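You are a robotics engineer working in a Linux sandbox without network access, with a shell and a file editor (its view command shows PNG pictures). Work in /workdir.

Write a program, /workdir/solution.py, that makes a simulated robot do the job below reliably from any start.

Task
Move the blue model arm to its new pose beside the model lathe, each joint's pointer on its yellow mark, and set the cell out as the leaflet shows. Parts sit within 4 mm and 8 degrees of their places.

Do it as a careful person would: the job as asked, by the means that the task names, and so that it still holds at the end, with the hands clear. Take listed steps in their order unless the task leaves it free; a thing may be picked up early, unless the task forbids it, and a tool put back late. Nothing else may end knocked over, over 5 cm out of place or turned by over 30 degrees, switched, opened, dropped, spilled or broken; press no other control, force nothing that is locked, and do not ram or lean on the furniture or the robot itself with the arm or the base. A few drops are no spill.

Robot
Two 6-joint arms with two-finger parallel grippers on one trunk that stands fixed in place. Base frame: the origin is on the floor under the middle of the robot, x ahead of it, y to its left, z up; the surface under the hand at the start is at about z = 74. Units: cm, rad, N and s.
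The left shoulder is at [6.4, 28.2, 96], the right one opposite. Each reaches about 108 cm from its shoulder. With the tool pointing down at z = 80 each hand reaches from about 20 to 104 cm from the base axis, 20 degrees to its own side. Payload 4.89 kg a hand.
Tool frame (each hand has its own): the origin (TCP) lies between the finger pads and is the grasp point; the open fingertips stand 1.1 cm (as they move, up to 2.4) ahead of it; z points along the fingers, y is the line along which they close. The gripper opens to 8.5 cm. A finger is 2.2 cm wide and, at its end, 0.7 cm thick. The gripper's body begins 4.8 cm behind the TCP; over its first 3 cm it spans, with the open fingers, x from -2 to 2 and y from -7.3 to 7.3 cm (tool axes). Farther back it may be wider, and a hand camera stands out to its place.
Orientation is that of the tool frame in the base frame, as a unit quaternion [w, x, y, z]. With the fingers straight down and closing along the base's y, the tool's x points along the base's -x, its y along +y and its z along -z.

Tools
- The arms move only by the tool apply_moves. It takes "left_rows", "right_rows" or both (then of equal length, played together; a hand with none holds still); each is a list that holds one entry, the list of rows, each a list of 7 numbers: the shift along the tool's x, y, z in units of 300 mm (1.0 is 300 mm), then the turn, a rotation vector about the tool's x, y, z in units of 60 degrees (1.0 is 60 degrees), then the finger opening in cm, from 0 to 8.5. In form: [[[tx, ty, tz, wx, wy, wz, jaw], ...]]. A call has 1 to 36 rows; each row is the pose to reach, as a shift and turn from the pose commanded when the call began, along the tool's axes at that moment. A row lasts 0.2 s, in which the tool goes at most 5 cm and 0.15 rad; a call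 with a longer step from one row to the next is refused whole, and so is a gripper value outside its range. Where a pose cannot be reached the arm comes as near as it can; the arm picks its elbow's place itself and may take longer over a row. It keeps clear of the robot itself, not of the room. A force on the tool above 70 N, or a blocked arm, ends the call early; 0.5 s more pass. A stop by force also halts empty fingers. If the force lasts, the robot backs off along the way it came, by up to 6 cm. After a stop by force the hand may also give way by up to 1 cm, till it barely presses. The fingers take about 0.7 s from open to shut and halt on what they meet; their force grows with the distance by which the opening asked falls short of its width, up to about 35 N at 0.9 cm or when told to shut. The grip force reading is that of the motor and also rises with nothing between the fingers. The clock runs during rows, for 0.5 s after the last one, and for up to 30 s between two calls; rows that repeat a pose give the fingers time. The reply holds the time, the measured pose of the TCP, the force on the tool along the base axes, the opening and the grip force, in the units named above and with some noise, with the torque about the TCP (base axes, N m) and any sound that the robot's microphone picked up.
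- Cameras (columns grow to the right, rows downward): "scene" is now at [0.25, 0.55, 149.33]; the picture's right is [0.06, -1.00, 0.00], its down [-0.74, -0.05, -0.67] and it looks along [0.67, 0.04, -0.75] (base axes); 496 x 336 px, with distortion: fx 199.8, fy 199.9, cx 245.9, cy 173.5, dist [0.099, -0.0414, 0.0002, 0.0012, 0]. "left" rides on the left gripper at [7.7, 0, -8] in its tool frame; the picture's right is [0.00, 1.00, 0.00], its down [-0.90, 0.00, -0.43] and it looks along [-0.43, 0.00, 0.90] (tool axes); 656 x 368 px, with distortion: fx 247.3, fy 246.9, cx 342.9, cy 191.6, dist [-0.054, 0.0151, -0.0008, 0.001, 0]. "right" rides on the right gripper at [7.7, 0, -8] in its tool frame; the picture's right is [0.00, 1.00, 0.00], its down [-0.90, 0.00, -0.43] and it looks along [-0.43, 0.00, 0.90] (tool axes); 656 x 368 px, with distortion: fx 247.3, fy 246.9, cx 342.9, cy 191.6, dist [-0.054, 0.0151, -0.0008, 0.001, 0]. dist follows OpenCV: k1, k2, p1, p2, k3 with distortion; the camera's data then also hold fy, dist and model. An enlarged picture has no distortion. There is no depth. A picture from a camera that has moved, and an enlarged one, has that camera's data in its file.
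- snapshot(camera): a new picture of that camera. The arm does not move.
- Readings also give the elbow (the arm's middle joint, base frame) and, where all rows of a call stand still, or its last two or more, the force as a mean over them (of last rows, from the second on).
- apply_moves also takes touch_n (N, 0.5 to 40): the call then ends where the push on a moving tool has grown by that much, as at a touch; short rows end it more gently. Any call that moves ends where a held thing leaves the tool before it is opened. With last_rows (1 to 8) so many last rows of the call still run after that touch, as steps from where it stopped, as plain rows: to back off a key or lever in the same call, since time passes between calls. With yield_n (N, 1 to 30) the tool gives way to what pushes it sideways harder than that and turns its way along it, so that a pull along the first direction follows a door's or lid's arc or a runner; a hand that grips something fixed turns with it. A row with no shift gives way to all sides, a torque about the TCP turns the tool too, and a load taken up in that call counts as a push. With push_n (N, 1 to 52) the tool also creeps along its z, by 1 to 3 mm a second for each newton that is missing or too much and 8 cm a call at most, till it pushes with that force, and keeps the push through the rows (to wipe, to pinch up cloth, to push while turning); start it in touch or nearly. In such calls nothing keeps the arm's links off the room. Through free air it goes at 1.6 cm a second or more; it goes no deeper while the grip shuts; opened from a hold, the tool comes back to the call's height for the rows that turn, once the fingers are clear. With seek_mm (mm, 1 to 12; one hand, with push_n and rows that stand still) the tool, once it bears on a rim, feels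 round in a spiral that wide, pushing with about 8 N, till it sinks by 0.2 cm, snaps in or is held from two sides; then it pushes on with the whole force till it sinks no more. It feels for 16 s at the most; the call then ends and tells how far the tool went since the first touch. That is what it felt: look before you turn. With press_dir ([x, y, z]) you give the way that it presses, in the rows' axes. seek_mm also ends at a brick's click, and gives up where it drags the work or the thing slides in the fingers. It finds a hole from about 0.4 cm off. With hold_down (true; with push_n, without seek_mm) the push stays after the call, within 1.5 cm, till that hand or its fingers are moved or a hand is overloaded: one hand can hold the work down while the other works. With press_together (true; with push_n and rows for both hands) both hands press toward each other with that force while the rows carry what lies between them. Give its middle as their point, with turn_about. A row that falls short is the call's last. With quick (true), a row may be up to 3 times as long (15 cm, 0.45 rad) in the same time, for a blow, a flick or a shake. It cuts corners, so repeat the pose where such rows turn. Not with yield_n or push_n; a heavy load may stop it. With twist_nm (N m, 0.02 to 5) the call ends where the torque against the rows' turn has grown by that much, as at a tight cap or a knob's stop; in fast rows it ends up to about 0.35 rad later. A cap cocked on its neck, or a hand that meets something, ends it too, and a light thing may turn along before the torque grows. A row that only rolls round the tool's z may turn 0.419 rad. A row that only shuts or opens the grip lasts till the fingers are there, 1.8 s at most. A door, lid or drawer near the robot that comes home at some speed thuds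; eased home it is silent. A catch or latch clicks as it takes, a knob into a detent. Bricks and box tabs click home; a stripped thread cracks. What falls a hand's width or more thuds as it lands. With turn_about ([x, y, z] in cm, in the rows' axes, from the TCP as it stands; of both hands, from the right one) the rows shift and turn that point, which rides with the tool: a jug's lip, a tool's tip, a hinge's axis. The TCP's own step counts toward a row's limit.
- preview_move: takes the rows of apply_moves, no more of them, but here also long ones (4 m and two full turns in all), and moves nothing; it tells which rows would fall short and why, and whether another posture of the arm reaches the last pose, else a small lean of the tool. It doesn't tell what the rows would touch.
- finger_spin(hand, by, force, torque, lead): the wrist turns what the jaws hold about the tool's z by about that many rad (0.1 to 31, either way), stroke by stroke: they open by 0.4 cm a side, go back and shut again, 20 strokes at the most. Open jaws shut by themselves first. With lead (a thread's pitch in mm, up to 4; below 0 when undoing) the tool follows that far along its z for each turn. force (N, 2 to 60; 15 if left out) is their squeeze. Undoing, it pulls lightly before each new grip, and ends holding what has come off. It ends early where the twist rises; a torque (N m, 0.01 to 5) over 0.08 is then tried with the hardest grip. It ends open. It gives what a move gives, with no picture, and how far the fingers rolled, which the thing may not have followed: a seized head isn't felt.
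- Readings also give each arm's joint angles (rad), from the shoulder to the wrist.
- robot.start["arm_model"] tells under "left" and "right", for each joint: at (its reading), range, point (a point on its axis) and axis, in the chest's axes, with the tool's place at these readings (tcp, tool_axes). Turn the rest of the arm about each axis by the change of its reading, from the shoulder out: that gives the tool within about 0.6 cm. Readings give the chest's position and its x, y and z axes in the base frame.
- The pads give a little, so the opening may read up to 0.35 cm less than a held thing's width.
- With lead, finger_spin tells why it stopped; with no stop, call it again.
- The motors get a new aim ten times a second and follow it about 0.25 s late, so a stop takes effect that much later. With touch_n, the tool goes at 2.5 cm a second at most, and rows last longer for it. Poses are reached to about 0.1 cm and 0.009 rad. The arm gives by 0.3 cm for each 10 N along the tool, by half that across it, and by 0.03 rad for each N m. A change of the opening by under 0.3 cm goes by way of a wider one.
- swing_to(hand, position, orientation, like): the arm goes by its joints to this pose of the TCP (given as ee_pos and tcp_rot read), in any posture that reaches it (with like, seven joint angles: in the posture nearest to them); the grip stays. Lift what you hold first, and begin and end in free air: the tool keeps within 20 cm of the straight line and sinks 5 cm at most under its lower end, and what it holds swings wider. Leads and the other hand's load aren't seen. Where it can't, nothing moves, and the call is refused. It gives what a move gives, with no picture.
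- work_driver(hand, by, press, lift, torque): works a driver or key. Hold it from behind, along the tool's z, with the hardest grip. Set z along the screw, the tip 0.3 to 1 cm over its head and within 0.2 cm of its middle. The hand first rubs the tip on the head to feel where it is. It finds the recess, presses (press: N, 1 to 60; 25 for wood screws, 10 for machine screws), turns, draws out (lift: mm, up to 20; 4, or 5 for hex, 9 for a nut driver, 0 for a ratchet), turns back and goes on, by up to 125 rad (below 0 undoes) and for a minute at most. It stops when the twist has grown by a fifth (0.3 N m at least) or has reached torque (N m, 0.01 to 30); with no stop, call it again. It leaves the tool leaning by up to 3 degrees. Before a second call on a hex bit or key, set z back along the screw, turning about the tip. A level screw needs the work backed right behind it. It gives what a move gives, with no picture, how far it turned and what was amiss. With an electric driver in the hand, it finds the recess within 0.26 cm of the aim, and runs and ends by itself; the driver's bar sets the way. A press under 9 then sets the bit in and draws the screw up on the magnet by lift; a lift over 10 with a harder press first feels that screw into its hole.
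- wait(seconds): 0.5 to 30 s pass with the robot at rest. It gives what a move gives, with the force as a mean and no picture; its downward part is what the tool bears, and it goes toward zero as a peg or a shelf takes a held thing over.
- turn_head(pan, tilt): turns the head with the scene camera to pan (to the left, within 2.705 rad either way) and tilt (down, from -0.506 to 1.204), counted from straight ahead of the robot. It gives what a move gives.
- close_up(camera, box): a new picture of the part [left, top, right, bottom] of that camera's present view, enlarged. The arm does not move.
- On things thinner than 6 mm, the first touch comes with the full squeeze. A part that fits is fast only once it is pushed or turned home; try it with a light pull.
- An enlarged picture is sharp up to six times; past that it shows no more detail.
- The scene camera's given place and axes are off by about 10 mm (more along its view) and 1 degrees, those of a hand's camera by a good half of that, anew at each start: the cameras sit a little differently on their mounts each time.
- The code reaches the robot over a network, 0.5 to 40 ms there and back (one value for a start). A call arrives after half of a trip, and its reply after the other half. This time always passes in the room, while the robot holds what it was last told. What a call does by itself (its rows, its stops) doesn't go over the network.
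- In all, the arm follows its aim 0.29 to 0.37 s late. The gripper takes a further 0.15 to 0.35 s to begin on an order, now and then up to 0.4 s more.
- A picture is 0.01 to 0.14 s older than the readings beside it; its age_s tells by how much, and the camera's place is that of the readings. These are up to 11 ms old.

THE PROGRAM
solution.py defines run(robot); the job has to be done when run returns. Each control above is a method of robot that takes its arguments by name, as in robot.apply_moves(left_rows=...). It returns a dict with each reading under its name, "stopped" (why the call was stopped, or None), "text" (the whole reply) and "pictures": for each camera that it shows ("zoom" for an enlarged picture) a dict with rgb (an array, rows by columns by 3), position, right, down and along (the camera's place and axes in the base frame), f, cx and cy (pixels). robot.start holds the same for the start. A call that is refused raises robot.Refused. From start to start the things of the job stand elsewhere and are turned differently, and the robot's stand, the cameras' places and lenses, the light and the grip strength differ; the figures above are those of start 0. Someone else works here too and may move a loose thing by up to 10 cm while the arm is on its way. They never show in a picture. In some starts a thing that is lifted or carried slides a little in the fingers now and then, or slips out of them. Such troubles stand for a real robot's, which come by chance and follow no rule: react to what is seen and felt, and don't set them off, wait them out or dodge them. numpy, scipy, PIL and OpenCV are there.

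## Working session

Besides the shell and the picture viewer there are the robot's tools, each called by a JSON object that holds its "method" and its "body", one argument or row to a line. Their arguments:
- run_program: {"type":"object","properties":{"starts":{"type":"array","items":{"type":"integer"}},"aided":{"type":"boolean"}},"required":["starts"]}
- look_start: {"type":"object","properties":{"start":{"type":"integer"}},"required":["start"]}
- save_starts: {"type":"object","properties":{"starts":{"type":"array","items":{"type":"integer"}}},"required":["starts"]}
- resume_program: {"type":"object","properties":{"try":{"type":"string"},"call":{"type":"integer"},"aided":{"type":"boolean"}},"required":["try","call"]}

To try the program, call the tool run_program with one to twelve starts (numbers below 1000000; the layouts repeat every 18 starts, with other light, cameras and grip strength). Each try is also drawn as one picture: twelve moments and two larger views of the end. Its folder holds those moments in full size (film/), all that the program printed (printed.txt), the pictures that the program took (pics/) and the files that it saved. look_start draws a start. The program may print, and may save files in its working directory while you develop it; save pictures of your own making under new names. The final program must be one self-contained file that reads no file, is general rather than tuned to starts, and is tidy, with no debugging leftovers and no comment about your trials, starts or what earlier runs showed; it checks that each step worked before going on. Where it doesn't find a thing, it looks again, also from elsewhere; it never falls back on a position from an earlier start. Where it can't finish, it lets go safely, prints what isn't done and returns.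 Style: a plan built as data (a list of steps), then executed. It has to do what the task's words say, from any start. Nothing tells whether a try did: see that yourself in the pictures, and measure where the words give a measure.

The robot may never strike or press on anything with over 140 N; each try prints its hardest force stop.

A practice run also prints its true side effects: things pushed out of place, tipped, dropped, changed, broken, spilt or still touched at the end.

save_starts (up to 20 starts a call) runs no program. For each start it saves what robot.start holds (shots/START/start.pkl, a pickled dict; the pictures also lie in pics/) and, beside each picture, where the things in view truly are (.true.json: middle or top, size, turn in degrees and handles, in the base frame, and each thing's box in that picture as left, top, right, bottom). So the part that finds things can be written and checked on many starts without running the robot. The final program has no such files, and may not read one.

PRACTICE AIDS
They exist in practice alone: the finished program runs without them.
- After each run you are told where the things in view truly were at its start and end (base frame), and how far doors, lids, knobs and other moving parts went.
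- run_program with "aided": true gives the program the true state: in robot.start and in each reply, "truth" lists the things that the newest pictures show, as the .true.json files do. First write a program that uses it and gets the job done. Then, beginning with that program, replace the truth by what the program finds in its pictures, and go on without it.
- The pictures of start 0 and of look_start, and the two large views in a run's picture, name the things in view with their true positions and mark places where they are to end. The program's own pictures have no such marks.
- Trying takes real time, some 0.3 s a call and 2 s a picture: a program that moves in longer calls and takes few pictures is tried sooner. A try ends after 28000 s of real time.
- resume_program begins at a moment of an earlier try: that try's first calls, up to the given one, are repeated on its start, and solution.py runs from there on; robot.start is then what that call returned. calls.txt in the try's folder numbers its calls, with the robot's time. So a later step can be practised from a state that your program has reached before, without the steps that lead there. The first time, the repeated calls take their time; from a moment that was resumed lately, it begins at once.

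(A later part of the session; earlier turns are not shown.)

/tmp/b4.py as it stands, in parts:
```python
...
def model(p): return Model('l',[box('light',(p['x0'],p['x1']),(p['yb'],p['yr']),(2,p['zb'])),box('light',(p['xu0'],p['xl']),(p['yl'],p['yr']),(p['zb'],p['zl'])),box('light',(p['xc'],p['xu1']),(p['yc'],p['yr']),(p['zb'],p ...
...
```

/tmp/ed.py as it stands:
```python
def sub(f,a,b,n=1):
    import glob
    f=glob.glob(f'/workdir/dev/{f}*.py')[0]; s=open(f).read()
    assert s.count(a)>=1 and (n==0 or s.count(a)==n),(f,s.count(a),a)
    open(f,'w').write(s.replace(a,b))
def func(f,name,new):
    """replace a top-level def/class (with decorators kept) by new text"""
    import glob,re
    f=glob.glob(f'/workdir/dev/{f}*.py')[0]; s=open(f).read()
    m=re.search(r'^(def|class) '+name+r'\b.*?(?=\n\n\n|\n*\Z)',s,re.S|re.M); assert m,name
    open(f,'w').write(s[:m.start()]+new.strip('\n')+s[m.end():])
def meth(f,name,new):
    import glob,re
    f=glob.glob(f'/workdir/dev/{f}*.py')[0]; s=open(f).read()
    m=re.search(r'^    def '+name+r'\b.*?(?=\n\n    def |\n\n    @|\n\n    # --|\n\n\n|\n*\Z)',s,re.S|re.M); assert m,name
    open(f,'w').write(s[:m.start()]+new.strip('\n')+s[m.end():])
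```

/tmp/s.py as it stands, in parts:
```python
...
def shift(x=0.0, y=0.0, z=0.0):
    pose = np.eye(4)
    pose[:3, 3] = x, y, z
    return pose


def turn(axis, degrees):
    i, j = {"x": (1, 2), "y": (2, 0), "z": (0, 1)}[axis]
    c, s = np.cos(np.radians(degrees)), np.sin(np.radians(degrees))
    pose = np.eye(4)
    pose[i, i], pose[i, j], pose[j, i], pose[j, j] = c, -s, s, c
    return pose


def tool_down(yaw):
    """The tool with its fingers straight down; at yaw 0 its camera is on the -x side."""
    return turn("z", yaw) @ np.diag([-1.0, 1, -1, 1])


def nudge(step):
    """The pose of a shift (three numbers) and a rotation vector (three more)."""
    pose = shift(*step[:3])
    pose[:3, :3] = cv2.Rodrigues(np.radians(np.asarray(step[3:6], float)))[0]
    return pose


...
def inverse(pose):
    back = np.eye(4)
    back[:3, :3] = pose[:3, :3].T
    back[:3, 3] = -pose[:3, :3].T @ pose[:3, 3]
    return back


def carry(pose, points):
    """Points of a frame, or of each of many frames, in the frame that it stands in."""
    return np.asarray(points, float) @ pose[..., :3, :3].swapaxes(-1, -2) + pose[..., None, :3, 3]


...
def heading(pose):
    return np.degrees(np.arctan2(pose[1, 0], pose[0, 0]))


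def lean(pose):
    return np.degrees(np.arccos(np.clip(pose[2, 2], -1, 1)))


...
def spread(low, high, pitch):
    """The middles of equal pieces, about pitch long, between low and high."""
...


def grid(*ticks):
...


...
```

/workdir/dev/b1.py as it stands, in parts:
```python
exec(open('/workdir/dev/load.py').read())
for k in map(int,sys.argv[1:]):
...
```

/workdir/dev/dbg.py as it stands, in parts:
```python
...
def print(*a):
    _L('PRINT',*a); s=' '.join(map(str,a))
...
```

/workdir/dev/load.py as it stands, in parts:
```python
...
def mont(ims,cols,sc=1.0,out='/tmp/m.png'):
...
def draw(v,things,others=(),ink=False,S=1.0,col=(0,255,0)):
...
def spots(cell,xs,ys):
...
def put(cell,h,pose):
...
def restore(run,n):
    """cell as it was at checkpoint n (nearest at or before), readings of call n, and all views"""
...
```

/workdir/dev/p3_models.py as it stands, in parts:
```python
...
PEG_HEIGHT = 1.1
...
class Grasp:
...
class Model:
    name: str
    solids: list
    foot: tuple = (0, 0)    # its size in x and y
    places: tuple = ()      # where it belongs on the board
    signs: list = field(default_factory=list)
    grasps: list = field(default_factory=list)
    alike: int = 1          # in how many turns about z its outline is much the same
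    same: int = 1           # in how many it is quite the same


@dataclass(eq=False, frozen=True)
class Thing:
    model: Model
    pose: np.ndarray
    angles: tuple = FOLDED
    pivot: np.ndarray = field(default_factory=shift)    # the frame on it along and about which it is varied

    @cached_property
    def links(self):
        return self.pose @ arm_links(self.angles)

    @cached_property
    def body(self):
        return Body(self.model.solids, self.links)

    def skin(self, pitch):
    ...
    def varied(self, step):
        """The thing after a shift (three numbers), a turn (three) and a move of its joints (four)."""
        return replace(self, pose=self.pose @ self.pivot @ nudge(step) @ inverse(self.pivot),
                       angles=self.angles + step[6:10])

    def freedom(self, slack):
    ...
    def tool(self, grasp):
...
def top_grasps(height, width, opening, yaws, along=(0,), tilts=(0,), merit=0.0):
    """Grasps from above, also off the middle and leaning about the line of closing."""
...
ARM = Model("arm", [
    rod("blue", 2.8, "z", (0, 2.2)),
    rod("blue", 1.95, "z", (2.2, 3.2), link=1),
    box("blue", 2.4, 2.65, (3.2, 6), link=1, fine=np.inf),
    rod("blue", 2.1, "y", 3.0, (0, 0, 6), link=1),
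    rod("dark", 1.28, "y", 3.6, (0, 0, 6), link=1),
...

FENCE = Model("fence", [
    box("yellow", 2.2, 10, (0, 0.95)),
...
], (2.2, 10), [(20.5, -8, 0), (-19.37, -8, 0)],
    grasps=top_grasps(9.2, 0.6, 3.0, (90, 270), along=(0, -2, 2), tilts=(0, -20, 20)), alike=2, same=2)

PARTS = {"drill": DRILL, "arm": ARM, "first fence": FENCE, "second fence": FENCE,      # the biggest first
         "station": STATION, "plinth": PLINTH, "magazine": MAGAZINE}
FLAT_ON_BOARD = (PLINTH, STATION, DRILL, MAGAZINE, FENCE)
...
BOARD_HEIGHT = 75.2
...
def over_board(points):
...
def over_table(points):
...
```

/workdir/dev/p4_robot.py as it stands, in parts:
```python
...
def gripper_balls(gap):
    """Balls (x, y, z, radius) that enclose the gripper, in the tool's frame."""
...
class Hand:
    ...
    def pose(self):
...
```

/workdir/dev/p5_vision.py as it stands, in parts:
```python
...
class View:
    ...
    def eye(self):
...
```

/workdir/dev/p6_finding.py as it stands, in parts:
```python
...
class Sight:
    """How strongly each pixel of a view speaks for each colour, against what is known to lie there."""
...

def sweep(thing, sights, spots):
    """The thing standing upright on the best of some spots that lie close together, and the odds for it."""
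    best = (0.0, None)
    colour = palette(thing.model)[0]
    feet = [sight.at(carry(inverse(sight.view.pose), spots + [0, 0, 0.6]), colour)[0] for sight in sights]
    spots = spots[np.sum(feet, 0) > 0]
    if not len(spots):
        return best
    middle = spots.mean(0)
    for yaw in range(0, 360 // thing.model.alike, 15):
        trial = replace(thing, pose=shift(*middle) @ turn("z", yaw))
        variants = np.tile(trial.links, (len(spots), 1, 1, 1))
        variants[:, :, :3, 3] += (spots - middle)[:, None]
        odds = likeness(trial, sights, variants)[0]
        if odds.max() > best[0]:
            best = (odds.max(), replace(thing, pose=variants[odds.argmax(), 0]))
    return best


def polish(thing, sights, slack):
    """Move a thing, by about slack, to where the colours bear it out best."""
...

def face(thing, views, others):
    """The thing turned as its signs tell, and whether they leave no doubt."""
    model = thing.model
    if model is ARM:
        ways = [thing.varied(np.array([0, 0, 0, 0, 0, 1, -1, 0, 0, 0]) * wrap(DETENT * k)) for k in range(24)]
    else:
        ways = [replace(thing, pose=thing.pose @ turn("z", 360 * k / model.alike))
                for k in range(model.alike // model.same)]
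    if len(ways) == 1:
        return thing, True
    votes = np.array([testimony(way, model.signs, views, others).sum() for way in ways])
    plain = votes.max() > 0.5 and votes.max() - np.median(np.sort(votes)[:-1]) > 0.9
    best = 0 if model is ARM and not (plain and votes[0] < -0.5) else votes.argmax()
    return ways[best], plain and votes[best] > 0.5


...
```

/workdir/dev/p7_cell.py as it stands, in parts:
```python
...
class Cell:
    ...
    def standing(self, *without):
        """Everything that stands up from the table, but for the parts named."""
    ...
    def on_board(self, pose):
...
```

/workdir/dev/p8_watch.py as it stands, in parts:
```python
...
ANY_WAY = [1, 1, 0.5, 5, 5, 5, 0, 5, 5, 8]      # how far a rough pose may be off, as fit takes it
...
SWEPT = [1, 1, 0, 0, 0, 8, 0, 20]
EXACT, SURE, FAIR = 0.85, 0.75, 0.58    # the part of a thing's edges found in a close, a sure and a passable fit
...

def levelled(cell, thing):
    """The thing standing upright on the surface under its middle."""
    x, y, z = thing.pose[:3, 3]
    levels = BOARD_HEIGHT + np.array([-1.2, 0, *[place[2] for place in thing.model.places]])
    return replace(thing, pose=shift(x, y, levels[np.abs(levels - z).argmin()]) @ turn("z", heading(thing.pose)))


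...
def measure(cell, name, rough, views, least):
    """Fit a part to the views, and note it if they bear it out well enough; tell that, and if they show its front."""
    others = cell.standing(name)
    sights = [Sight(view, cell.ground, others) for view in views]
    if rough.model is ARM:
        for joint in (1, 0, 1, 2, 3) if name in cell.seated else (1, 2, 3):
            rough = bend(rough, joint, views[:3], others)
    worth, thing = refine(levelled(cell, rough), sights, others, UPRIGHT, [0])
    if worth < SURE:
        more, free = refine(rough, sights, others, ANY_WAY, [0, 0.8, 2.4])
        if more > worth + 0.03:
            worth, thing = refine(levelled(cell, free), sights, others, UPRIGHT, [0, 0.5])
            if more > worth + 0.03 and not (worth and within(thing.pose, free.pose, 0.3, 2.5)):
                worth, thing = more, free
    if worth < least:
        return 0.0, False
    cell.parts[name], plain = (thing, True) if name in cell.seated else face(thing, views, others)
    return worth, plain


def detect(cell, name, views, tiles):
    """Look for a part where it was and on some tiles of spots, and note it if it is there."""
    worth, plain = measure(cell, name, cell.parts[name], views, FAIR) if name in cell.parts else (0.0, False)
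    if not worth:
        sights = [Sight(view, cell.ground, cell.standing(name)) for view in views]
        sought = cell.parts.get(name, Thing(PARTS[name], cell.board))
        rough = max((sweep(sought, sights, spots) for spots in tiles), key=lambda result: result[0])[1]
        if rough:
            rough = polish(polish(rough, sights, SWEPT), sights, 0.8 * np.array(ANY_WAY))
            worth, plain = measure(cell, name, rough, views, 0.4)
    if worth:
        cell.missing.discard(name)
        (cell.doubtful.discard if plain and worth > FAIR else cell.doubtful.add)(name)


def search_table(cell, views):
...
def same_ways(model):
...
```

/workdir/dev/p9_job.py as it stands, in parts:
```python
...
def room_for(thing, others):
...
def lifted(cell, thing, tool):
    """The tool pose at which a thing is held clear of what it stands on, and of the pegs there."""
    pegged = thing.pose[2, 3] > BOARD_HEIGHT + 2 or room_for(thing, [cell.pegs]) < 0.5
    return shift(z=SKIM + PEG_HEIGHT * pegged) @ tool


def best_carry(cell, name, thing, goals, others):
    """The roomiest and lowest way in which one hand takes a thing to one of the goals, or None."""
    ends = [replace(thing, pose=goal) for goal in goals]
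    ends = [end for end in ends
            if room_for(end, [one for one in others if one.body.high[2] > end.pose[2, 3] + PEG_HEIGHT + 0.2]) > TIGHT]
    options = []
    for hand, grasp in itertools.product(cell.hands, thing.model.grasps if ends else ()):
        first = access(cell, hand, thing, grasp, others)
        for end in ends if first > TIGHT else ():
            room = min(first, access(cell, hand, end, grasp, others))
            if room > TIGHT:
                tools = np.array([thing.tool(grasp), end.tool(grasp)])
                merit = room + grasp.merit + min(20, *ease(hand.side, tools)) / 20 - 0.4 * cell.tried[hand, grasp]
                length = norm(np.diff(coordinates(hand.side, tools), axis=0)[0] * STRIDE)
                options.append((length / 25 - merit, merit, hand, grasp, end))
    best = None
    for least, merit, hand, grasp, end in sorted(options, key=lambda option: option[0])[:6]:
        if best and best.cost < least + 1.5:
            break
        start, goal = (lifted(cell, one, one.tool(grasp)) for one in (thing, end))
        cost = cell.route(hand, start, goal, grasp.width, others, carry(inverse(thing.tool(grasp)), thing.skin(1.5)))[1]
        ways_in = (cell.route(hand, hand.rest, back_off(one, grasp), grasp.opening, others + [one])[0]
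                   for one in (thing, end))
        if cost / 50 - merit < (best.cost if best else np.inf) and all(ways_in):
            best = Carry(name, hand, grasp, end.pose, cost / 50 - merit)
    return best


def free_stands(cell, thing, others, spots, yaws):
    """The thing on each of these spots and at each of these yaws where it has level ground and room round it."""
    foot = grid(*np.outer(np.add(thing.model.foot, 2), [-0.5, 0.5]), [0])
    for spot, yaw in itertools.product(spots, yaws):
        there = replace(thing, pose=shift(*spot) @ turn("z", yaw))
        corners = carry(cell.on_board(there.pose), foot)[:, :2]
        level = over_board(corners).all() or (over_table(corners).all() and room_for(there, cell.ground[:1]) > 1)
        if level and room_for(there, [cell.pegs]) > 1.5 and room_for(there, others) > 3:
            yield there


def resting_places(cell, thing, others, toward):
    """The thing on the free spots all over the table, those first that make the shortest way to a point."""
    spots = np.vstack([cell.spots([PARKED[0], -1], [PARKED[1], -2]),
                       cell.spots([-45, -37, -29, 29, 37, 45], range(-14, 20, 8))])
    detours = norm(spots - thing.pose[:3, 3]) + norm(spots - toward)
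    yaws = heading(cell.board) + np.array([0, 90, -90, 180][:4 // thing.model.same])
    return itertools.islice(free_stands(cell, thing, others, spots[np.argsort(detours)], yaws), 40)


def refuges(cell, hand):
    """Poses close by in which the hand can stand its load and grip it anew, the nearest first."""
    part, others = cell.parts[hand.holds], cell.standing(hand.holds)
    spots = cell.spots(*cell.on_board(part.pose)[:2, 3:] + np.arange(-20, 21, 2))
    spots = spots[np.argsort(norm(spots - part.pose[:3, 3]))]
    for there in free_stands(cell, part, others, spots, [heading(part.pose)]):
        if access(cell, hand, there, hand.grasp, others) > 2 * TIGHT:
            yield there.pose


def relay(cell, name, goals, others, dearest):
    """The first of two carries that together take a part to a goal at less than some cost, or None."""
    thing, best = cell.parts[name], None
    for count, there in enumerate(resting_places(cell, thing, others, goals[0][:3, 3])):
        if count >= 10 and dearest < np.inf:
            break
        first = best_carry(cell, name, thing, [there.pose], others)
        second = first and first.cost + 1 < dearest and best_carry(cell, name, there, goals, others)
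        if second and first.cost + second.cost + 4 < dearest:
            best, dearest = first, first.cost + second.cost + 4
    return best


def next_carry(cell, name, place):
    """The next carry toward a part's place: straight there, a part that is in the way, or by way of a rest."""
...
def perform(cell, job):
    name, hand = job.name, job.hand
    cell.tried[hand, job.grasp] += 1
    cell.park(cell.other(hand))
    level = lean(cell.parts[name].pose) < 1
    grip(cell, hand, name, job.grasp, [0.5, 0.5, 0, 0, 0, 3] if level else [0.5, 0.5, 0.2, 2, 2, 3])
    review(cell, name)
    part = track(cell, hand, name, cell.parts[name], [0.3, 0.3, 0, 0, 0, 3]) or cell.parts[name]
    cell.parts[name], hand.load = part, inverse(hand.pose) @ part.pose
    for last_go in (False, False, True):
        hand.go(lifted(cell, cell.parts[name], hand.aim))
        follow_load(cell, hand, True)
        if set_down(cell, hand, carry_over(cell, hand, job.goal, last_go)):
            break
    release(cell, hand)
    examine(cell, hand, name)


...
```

View /tmp/m.png

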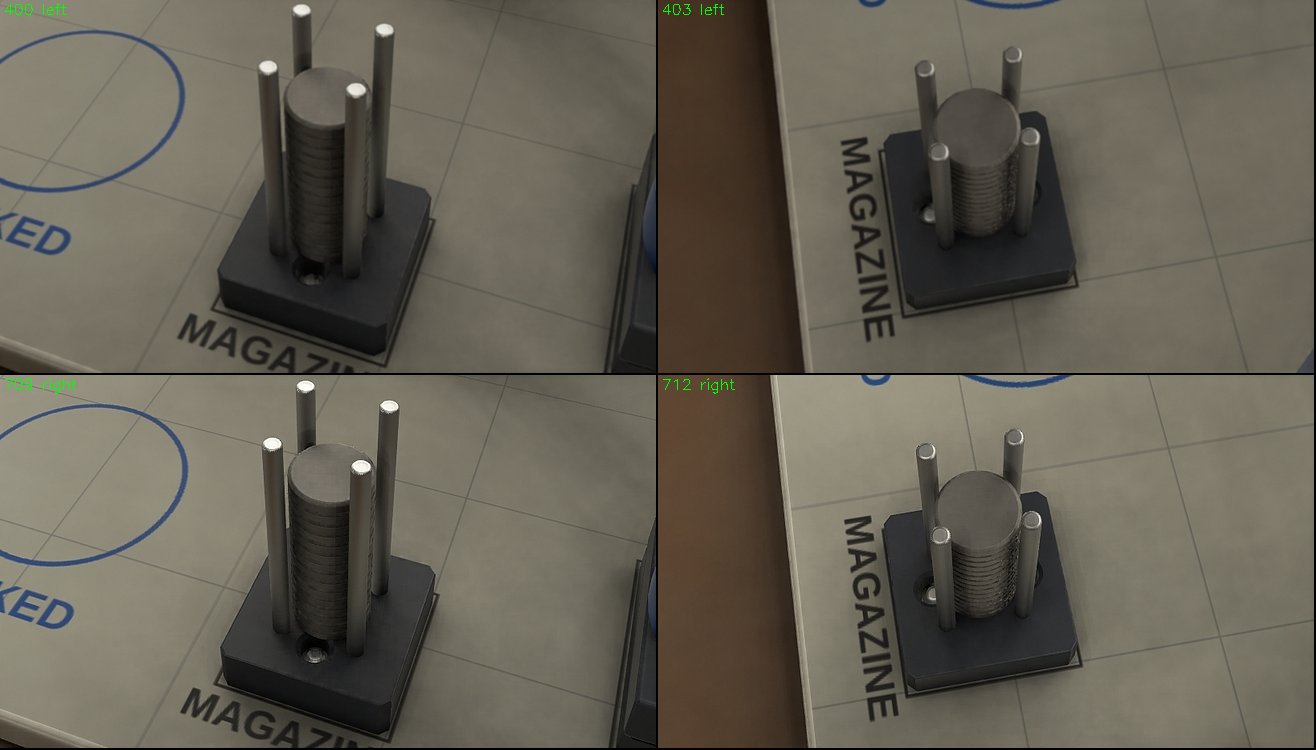

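```bash
cd /workdir; cp -r dev /tmp/dev_025; cat > /tmp/e7.py <<'E'
exec(open('/workdir/dev/ed.py').read())
# --- a known turn is kept unless the signs plainly say otherwise
sub('p6','''def face(thing, views, others):
    """The thing turned as its signs tell, and whether they leave no doubt."""''','''def face(thing, views, others, known):
    """The thing turned as its signs tell, and whether they leave no doubt; a known turn yields only if they do."""''')
sub('p6','''    best = 0 if model is ARM and not (plain and votes[0] < -0.5) else votes.argmax()
''','''    best = 0 if known and not (plain and votes[0] < -0.5) else votes.argmax()
''')
sub('p8','''    cell.parts[name], plain = (thing, True) if name in cell.seated else face(thing, views, others)
''','''    known = thing.model is ARM or name not in cell.missing | cell.doubtful
    cell.parts[name], plain = (thing, True) if name in cell.seated else face(thing, views, others, known)
''')
# --- rests
sub('p3','''    same: int = 1           # in how many it is quite the same
''','''    same: int = 1           # in how many it is quite the same
    rests: tuple = (np.eye(4),)     # the poses in which it can lie on level ground
''')
sub('p3','''    pivot: np.ndarray = field(default_factory=shift)    # the frame on it along and about which it is varied

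''','''    pivot: np.ndarray = None    # the frame on it along and about which it is varied, if that is not its stand

    @cached_property
    def rest(self):
        """That one of its rests which it is nearest to."""
        return min(self.model.rests, key=lambda rest: lean(self.pose @ inverse(rest)))

    @cached_property
    def stand(self):
        """The frame of the ground on which it would rest."""
        return self.pose @ inverse(self.rest)

''')
sub('p3','''        return replace(self, pose=self.pose @ self.pivot @ nudge(step) @ inverse(self.pivot),
                       angles=self.angles + step[6:10])
''','''        pivot = inverse(self.rest) if self.pivot is None else self.pivot
        return replace(self, pose=self.pose @ pivot @ nudge(step) @ inverse(pivot), angles=self.angles + step[6:10])
''')
sub('p3','''FENCE = Model("fence", [''','''# A fence that has fallen flat can be gripped only by its foot, and so is first stood on its edge.
FLAT = [shift(0.5 * side) @ turn("y", 95 * side) @ shift(-1.1 * side, 0, -0.95) for side in (1, -1)]
ON_EDGE = [shift(0, 0.5 * side, 5) @ turn("x", 90 * side) for side in (1, -1)]
FOOT_GRASPS = [Grasp(turn("z", side) @ shift(0.25, 0, 0.475) @ turn("y", 90) @ turn("z", yaw) @ turn("y", tilt)
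                     @ shift(1.1 * np.sign(-tilt), 0, 2.5) @ tool_down(0), 0.95, 3.4, merit=-abs(tilt) / 30)
               for side in (0, 180) for yaw in (90, 270) for tilt in (-25, 25, -45, 45)]
FENCE = Model("fence", [''')
sub('p3','''    grasps=top_grasps(9.2, 0.6, 3.0, (90, 270), along=(0, -2, 2), tilts=(0, -20, 20)), alike=2, same=2)
''','''    grasps=top_grasps(9.2, 0.6, 3.0, (90, 270), along=(0, -2, 2), tilts=(0, -20, 20))
    + top_grasps(9.2, 0.6, 3.0, (90, 270), tilts=(-35, 35, -50, 50), merit=-1.0) + FOOT_GRASPS,
    alike=2, same=2, rests=(np.eye(4), *FLAT, *ON_EDGE))
''')
sub('p6','''def sweep(thing, sights, spots):
    """The thing standing upright on the best of some spots that lie close together, and the odds for it."""''','''def sweep(thing, rest, sights, spots):
    """The thing in one of its rests on the best of some spots that lie close together, and the odds for it."""''')
sub('p6','''        trial = replace(thing, pose=shift(*middle) @ turn("z", yaw))
''','''        trial = replace(thing, pose=shift(*middle) @ turn("z", yaw) @ rest)
''')
func('p8','levelled','''
def levelled(thing):
    """The thing at rest on the level surface under it."""
    x, y, z = thing.stand[:3, 3]
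    levels = BOARD_HEIGHT + np.array([-1.2, 0, *[place[2] for place in thing.model.places]])
    level = levels[np.abs(levels - z).argmin()]
    return replace(thing, pose=shift(x, y, level) @ turn("z", heading(thing.stand)) @ thing.rest)
''')
sub('p8','levelled(cell, ','levelled(',2)
func('p8','detect','''
def detect(cell, name, views, tiles):
    """Look for a part where it was and on some tiles of spots, upright or fallen, and note it if it is there."""
    worth, plain = measure(cell, name, cell.parts[name], views, FAIR) if name in cell.parts else (0.0, False)
    sights = [Sight(view, cell.ground, cell.standing(name)) for view in views]
    sought = cell.parts.get(name, Thing(PARTS[name], cell.board))
    for rest in sought.model.rests:
        rough = not worth and max((sweep(sought, rest, sights, spots) for spots in tiles), key=lambda best: best[0])[1]
        if rough:
            rough = polish(polish(rough, sights, SWEPT), sights, 0.8 * np.array(ANY_WAY))
            worth, plain = measure(cell, name, rough, views, 0.4)
    if worth:
        cell.missing.discard(name)
        (cell.doubtful.discard if plain and worth > FAIR else cell.doubtful.add)(name)
''')
sub('p9','pegged = thing.pose[2, 3] >','pegged = thing.stand[2, 3] >')
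sub('p9','end.pose[2, 3] + PEG_HEIGHT + 0.2])','end.stand[2, 3] + PEG_HEIGHT + 0.2])')
func('p9','free_stands','''
def free_stands(cell, thing, others, spots, turns):
    """The thing on each of these spots and in each of these turns where it has level ground and room round it."""
    for spot, turned in itertools.product(spots, turns):
        there = replace(thing, pose=shift(*spot) @ turned)
        skin = carry(inverse(cell.board), there.skin(3))
        foot = (skin[skin[:, 2] < skin[:, 2].min() + 0.3, None] + grid([-1, 1], [-1, 1], [0])).reshape(-1, 3)
        level = over_board(foot).all() or (over_table(foot).all() and room_for(there, cell.ground[:1]) > 1)
        if level and room_for(there, [cell.pegs]) > 1.5 and room_for(there, others) > 3:
            yield there
''')
sub('p9','''    """The thing on the free spots all over the table, those first that make the shortest way to a point."""''','''    """The thing upright, or more nearly so, on the free spots that make the shortest ways to a point."""''')
sub('p9','''    return itertools.islice(free_stands(cell, thing, others, spots[np.argsort(detours)], yaws), 40)
''','''    turns = [turn("z", yaw) @ rest for yaw in yaws for rest in thing.model.rests
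             if lean(rest) < max(lean(thing.rest), 1)]
    return itertools.islice(free_stands(cell, thing, others, spots[np.argsort(detours)], turns), 40)
''')
sub('p9','free_stands(cell, part, others, spots, [heading(part.pose)])','free_stands(cell, part, others, spots, [turn("z", heading(part.stand)) @ part.rest])')
sub('p9','''        first = best_carry(cell, name, thing, [there.pose], others)
''','''        first = best_carry(cell, name, thing, [there.pose @ way for way in same_ways(thing.model)], others)
''')
sub('p9','level = lean(cell.parts[name].pose) < 1','level = lean(cell.parts[name].stand) < 1')
E
python3 /tmp/e7.py; cat > /tmp/v9.py <<'E'
exec(open('/workdir/dev/load.py').read())
for g in FOOT_GRASPS[:8]:
    b=gripper_balls(3.4); tips=carry(g.tool,[[x,0,2.5] for x in (-1.1,1.1)]); print(g.tool[:3,1],g.tool[:3,2],tips.ravel())
c,views=restore('025_start123',436)
name='second fence'
V=[views[n] for n in sorted(views) if n>436][:3]; print([v.n for v in V])
x,y,_=c.on_board(c.parts[name].pose)[:3,3]
t0=time.time(); detect(c,name,V,[c.spots(x+spread(-15,15,1.2),y+spread(-15,15,1.2))]); t=c.parts[name]
print(c.missing,c.doubtful,time.time()-t0,c.on_board(t.pose),lean(t.stand),carry(t.pose,[[0,0,5]]))
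mont([draw(v,[t]) for v in V],3,.9)
for h in c.hands: put(c,h,h.rest)
t0=time.time(); j=next_carry(c,name,FENCE.places[1]); print(j and (j.hand.side,FENCE.grasps.index(j.grasp),j.cost,c.on_board(j.goal)),time.time()-t0)
E
python3 /tmp/v9.py
```

```text
[-0.  0.  1.] [-0.906  0.423 -0.   ] [1.18  1.994 0.475 0.25  0.    0.475]
[-0.  0.  1.] [-0.906 -0.423 -0.   ] [ 0.25   0.     0.475  1.18  -1.994  0.475]
[-0.  0.  1.] [-0.707  0.707 -0.   ] [1.806 1.556 0.475 0.25  0.    0.475]
[-0.  0.  1.] [-0.707 -0.707 -0.   ] [ 0.25   0.     0.475  1.806 -1.556  0.475]
[ 0. -0. -1.] [-0.906 -0.423  0.   ] [ 1.18  -1.994  0.475  0.25   0.     0.475]
[ 0. -0. -1.] [-0.906  0.423 -0.   ] [0.25  0.    0.475 1.18  1.994 0.475]
[ 0. -0. -1.] [-0.707 -0.707  0.   ] [ 1.806 -1.556  0.475  0.25   0.     0.475]
[ 0. -0. -1.] [-0.707  0.707 -0.   ] [0.25  0.    0.475 1.806 1.556 0.475]
[438, 440, 442]
set() set() 5.6548912525177 [[  0.086  -0.139  -0.987 -16.077]
 [ -0.012  -0.99    0.138  -4.554]
 [ -0.996  -0.     -0.087   1.179]
 [  0.      0.      0.      1.   ]] 0.0 [[60.105 25.99  75.943]]
('left', 36, np.float64(4.401710799091512), array([[  1. ,   0. ,  -0. , -10.5],
       [ -0. ,   0. ,  -1. ,  -1.5],
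       [  0. ,   1. ,   0. ,   5. ],
       [  0. ,   0. ,   0. ,   1. ]])) 11.43082332611084
```

View /tmp/m.png

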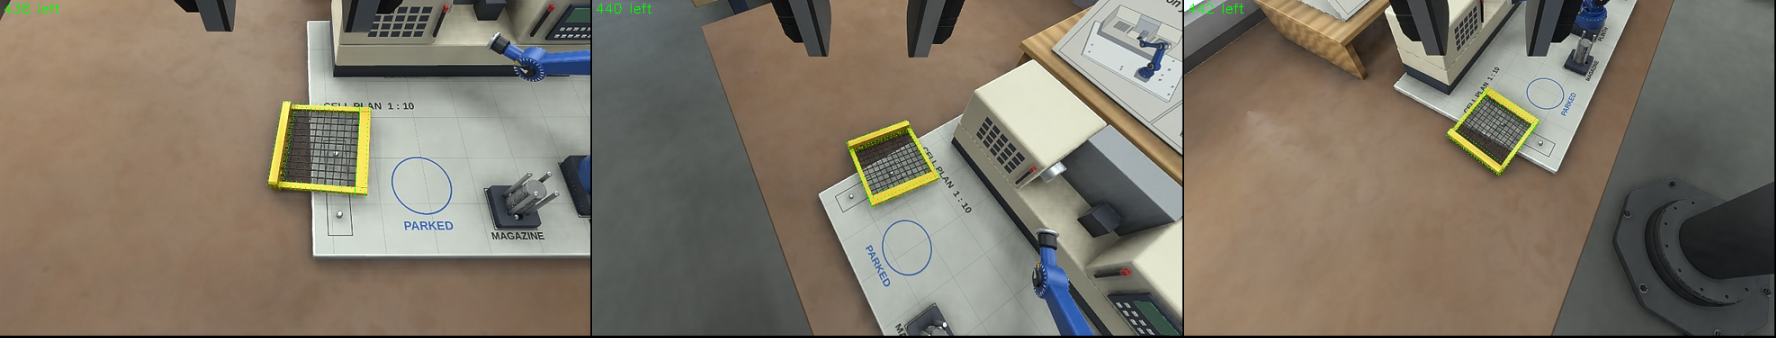

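```bash
cd /workdir && ls && wc -l dev/p[0-9]_*.py && cat /tmp/v9.py
```

```text
__pycache__
build.sh
dev
pics
runs
shots
solution.py
start0
  107 dev/p1_geometry.py
  116 dev/p2_solids.py
  217 dev/p3_models.py
  206 dev/p4_robot.py
  233 dev/p5_vision.py
  164 dev/p6_finding.py
  240 dev/p7_cell.py
  205 dev/p8_watch.py
  503 dev/p9_job.py
 1991 total
exec(open('/workdir/dev/load.py').read())
for g in FOOT_GRASPS[:8]:
    b=gripper_balls(3.4); tips=carry(g.tool,[[x,0,2.5] for x in (-1.1,1.1)]); print(g.tool[:3,1],g.tool[:3,2],tips.ravel())
c,views=restore('025_start123',436)
name='second fence'
V=[views[n] for n in sorted(views) if n>436][:3]; print([v.n for v in V])
x,y,_=c.on_board(c.parts[name].pose)[:3,3]
t0=time.time(); detect(c,name,V,[c.spots(x+spread(-15,15,1.2),y+spread(-15,15,1.2))]); t=c.parts[name]
print(c.missing,c.doubtful,time.time()-t0,c.on_board(t.pose),lean(t.stand),carry(t.pose,[[0,0,5]]))
mont([draw(v,[t]) for v in V],3,.9)
for h in c.hands: put(c,h,h.rest)
t0=time.time(); j=next_carry(c,name,FENCE.places[1]); print(j and (j.hand.side,FENCE.grasps.index(j.grasp),j.cost,c.on_board(j.goal)),time.time()-t0)
```

```bash
cd /workdir && cat dev/p8_*.py
```

```text
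# ---------------------------------------------------------------- keeping track of the parts

ANY_WAY = [1, 1, 0.5, 5, 5, 5, 0, 5, 5, 8]      # how far a rough pose may be off, as fit takes it
UPRIGHT = [1, 1, 0, 0, 0, 5, 0, 3, 3, 5]
SWEPT = [1, 1, 0, 0, 0, 8, 0, 20]
EXACT, SURE, FAIR = 0.85, 0.75, 0.58    # the part of a thing's edges found in a close, a sure and a passable fit
ALL_SIDES = (0, 60, -60, 30, -30, 90, -90, 130, -130, 180)


def tour(cell):
    """Pictures of the whole table from all three cameras; each tour takes them from other sides."""
    skew = (0, 25, -25)[cell.surveys % 3]
    cell.surveys += 1
    views = []
    for hand in cell.hands:
        outward = SIDES[hand.side]
        cell.park(cell.other(hand))
        middle, side = cell.patch([-22, 22], [-15, 9]), cell.patch([-21 * outward, -55 * outward], [-18, 24], 5)
        sights = [(middle, 0, 52, 42), (middle, -90, 68, 40), (middle, -140, 78, 38), (side, -90, 70, 48),
                  (side, 0, 75, 50), (side, 90, 70, 48), (middle, 90, 68, 40)]
        views += [cell.look(hand, points, outward * azimuth + skew, elevation, distance)
                  for points, azimuth, elevation, distance in sights]
    cell.park(*cell.hands)
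    views += [cell.shoot(cell.scene, cell.patch(xs, [-19, 22], 8)) for xs in ([-60, -15], [-24, 24], [15, 60])]
    return [view for view in views if view]


def survey(cell):
    """Find the board, learn from it how the cameras sit and see colours, and find the parts."""
    view = cell.shoot(cell.scene, grid([40, 100], [-45, 45], [BOARD_HEIGHT]))
    cell.set_board(spot_board(view))
    cell.set_board(fit(cell.ground[0], [view], cell.fixed, [5, 5, 0, 0, 0, 5], [3, 1.5, 0.8])[0].pose)
    cell.parts = {"unseen": Thing(Model("unseen", [box("grey", 130, (-22, 50), (0, TALLEST - 1))]), cell.board)}
    views = tour(cell)
    cell.parts = {}
    cameras = [cell.scene, *cell.cameras.values()]
    for reaches, ink in (([4, 2.5, 1.5, 0.8, 0.5], False), ([0.5, 0.3, 0.2, 0.15], True)):
        board, counts = fit(cell.ground[0], views, cell.fixed, [5, 5, 0, 0, 0, 3], reaches, cameras, ink)
        cell.set_board(board.pose)
    blank = carry(cell.board, grid(spread(-21, 21, 1), spread(-14, 2, 1), [0]))
    for camera in cameras:
        own = [view for view in views if view.camera is camera]
        if support(counts[[view in own for view in views]]) < 0.35:
            raise Trouble(f"the {camera.name} camera does not show the board's printed outlines where they belong")
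        tones = [view.tones(blank)[view.shows(blank, cell.fixed)] for view in own]
        camera.white = np.median(np.vstack(tones), 0)
    cell.calibrated = True
    search_table(cell, views)


def levelled(thing):
    """The thing at rest on the level surface under it."""
    x, y, z = thing.stand[:3, 3]
    levels = BOARD_HEIGHT + np.array([-1.2, 0, *[place[2] for place in thing.model.places]])
    level = levels[np.abs(levels - z).argmin()]
    return replace(thing, pose=shift(x, y, level) @ turn("z", heading(thing.stand)) @ thing.rest)


def credit(thing, counts, sights):
    """The support that a thing's edges give it; zero if that leaves a doubt which its colours do not settle."""
    worth = support(counts)
    odds, area = likeness(thing, sights, thing.links[None])[:, 0]
    return worth if worth > SURE or (worth > 0.4 and odds > min(3 * (SURE - worth), 0.6) * area) else 0.0


def refine(rough, sights, others, slack, scales):
    """Fit a thing from its rough pose, searching ever more widely till it fits well: its credit, and the thing."""
    best = (0.0, None)
    for scale, reaches in [(0, [0.2, 0.12]), *[(scale, [0.5, 0.3, 0.2, 0.12]) for scale in scales]]:
        thing = polish(rough, sights, scale * np.array(slack)) if scale else rough
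        thing, counts = fit(thing, [sight.view for sight in sights], others, slack, reaches)
        worth = credit(thing, counts, sights)
        if worth > best[0] + 0.03:
            best = (worth, thing)
        if best[0] > EXACT:
            break
    return best


def measure(cell, name, rough, views, least):
    """Fit a part to the views, and note it if they bear it out well enough; tell that, and if they show its front."""
    others = cell.standing(name)
    sights = [Sight(view, cell.ground, others) for view in views]
    if rough.model is ARM:
        for joint in (1, 0, 1, 2, 3) if name in cell.seated else (1, 2, 3):
            rough = bend(rough, joint, views[:3], others)
    worth, thing = refine(levelled(rough), sights, others, UPRIGHT, [0])
    if worth < SURE:
        more, free = refine(rough, sights, others, ANY_WAY, [0, 0.8, 2.4])
        if more > worth + 0.03:
            worth, thing = refine(levelled(free), sights, others, UPRIGHT, [0, 0.5])
            if more > worth + 0.03 and not (worth and within(thing.pose, free.pose, 0.3, 2.5)):
                worth, thing = more, free
    if worth < least:
        return 0.0, False
    known = thing.model is ARM or name not in cell.missing | cell.doubtful
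    cell.parts[name], plain = (thing, True) if name in cell.seated else face(thing, views, others, known)
    return worth, plain


def detect(cell, name, views, tiles):
    """Look for a part where it was and on some tiles of spots, upright or fallen, and note it if it is there."""
    worth, plain = measure(cell, name, cell.parts[name], views, FAIR) if name in cell.parts else (0.0, False)
    sights = [Sight(view, cell.ground, cell.standing(name)) for view in views]
    sought = cell.parts.get(name, Thing(PARTS[name], cell.board))
    for rest in sought.model.rests:
        rough = not worth and max((sweep(sought, rest, sights, spots) for spots in tiles), key=lambda best: best[0])[1]
        if rough:
            rough = polish(polish(rough, sights, SWEPT), sights, 0.8 * np.array(ANY_WAY))
            worth, plain = measure(cell, name, rough, views, 0.4)
    if worth:
        cell.missing.discard(name)
        (cell.doubtful.discard if plain and worth > FAIR else cell.doubtful.add)(name)


def search_table(cell, views):
    tiles = [cell.spots(x + spread(0, 26, 1.5), y + spread(0, 26, 1.5)) for x, y in grid(range(-65, 65, 26), [-22, 4])]
    for name in PARTS:
        if name in cell.missing:
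            detect(cell, name, views, tiles)


def find_missing(cell):
    """Look for each missing part round where it was last seen, and then all over the table."""
    for name in PARTS:
        if name in cell.missing and name in cell.parts:
            x, y, _ = cell.on_board(cell.parts[name].pose)[:3, 3]
            hand = cell.nearer(cell.parts[name].pose[:3, 3])
            cell.park(cell.other(hand))
            region = cell.patch([x - 15, x + 15], [y - 15, y + 15], 8)
            views = cell.look_round(hand, region, ALL_SIDES, 65, 44, [], 3)
            detect(cell, name, views, [cell.spots(x + spread(-15, 15, 1.2), y + spread(-15, 15, 1.2))])
    if cell.missing:
        search_table(cell, tour(cell))
    if cell.missing:
        raise Trouble("no picture shows the " + " or the ".join(sorted(cell.missing)))


def lose(cell, name, seen):
    """Note that a part is not where it was thought to be, and break off."""
    cell.missing.add(name)
    cell.losses[name] += 1
    cell.seated.pop(name, None)
    raise Trouble(seen)


def review(cell, *held):
    """See by its colours and edges that each loose part, but for those held, still stands where it did."""
    view = cell.shoot(cell.scene, np.vstack([part.skin(5) for part in cell.parts.values()]))
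    for name in cell.loose(*held):
        part, others = cell.parts[name], cell.standing(name)
        odds, area = likeness(part, [Sight(view, cell.ground, others)], part.links[None])[:, 0]
        edges = support(fit(part, [view], others, [0.3, 0.3, 0, 0, 0, 2], [0.3, 0.2, 0.12])[1])
        missed_before = any(within(pose, part.pose, 1, 181) for pose in cell.faint[name])
        if area > 10 and edges + 0.2 * odds / area < 0.55 and not missed_before:
            cell.faint[name].append(part.pose)
            lose(cell, name, f"the scene camera does not show the {name} where it stood")


def examine(cell, hand, name):
    """Measure a part from close by and from two sides, and note whether it sits on its pegs."""
    part, others = cell.parts[name], cell.standing(name)
    sides = ALL_SIDES
    if part.model is ARM:
        across = heading(cell.on_board(part.links[1]))
        sides = sorted(wrap(across + np.array([0, 25, -25, 45, -45, 180, 155, 205, 135, 225])),
                       key=lambda side: abs(side) / 4 + 90 - abs(90 - abs(wrap(side - across))))
    skew, elevation = ((0, 40), (20, 50), (-20, 33))[cell.losses[name] % 3]
    round_it = (hand, part.skin(2), np.add(sides, skew), elevation, 16 + 1.2 * part.body.radius)
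    views = cell.look_round(*round_it, others) or cell.look_round(*round_it, [])
    worth, plain = measure(cell, name, part, views, FAIR) if views else (0.0, False)
    if not worth:
        lose(cell, name, f"a close look does not show the {name} where it should be")
    if plain:
        cell.doubtful.discard(name)
    part = cell.parts[name]
    stands = cell.on_board(part.pose)
    cell.seated.pop(name, None)
    for place, way in itertools.product(part.model.places, same_ways(part.model)):
        if within(shift(*place) @ way, stands, 0.3, 7 if part.model is ARM else 4) and lean(stands) < 2:
            cell.seated[name] = place
    if part.model is ARM and name in cell.seated:
        cell.parts[name] = part.varied(np.array([0, 0, 0, 0, 0, -1, 1, 0, 0, 0]) * heading(stands))


def same_ways(model):
    return [turn("z", 360 * k / model.same) for k in range(model.same)]


def track(cell, hand, name, thing, slack, thorough=False):
    """A part as the cameras show it from where they are, or None if it is not near the pose given.

    Unless the look is to be thorough, the hand's own camera will do if it shows the part where it is expected.
    """
    others, sights = cell.standing(name), []
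    for camera in (cell.cameras[hand], cell.scene, cell.cameras[cell.other(hand)]):
        view = cell.shoot(camera, thing.skin(2))
        sights += [Sight(view, cell.ground, others)] if view else []
        if view and camera.hand is hand and not thorough:
            worth, seen = refine(thing, sights, others, slack, [0])
            if worth > SURE and within(thing.pose, seen.pose, 0.35, 2.0):
                return seen
    worth, seen = refine(thing, sights, others, slack, [0, 1, 2.5]) if sights else (0.0, None)
    return seen if worth > 0.5 else None
```

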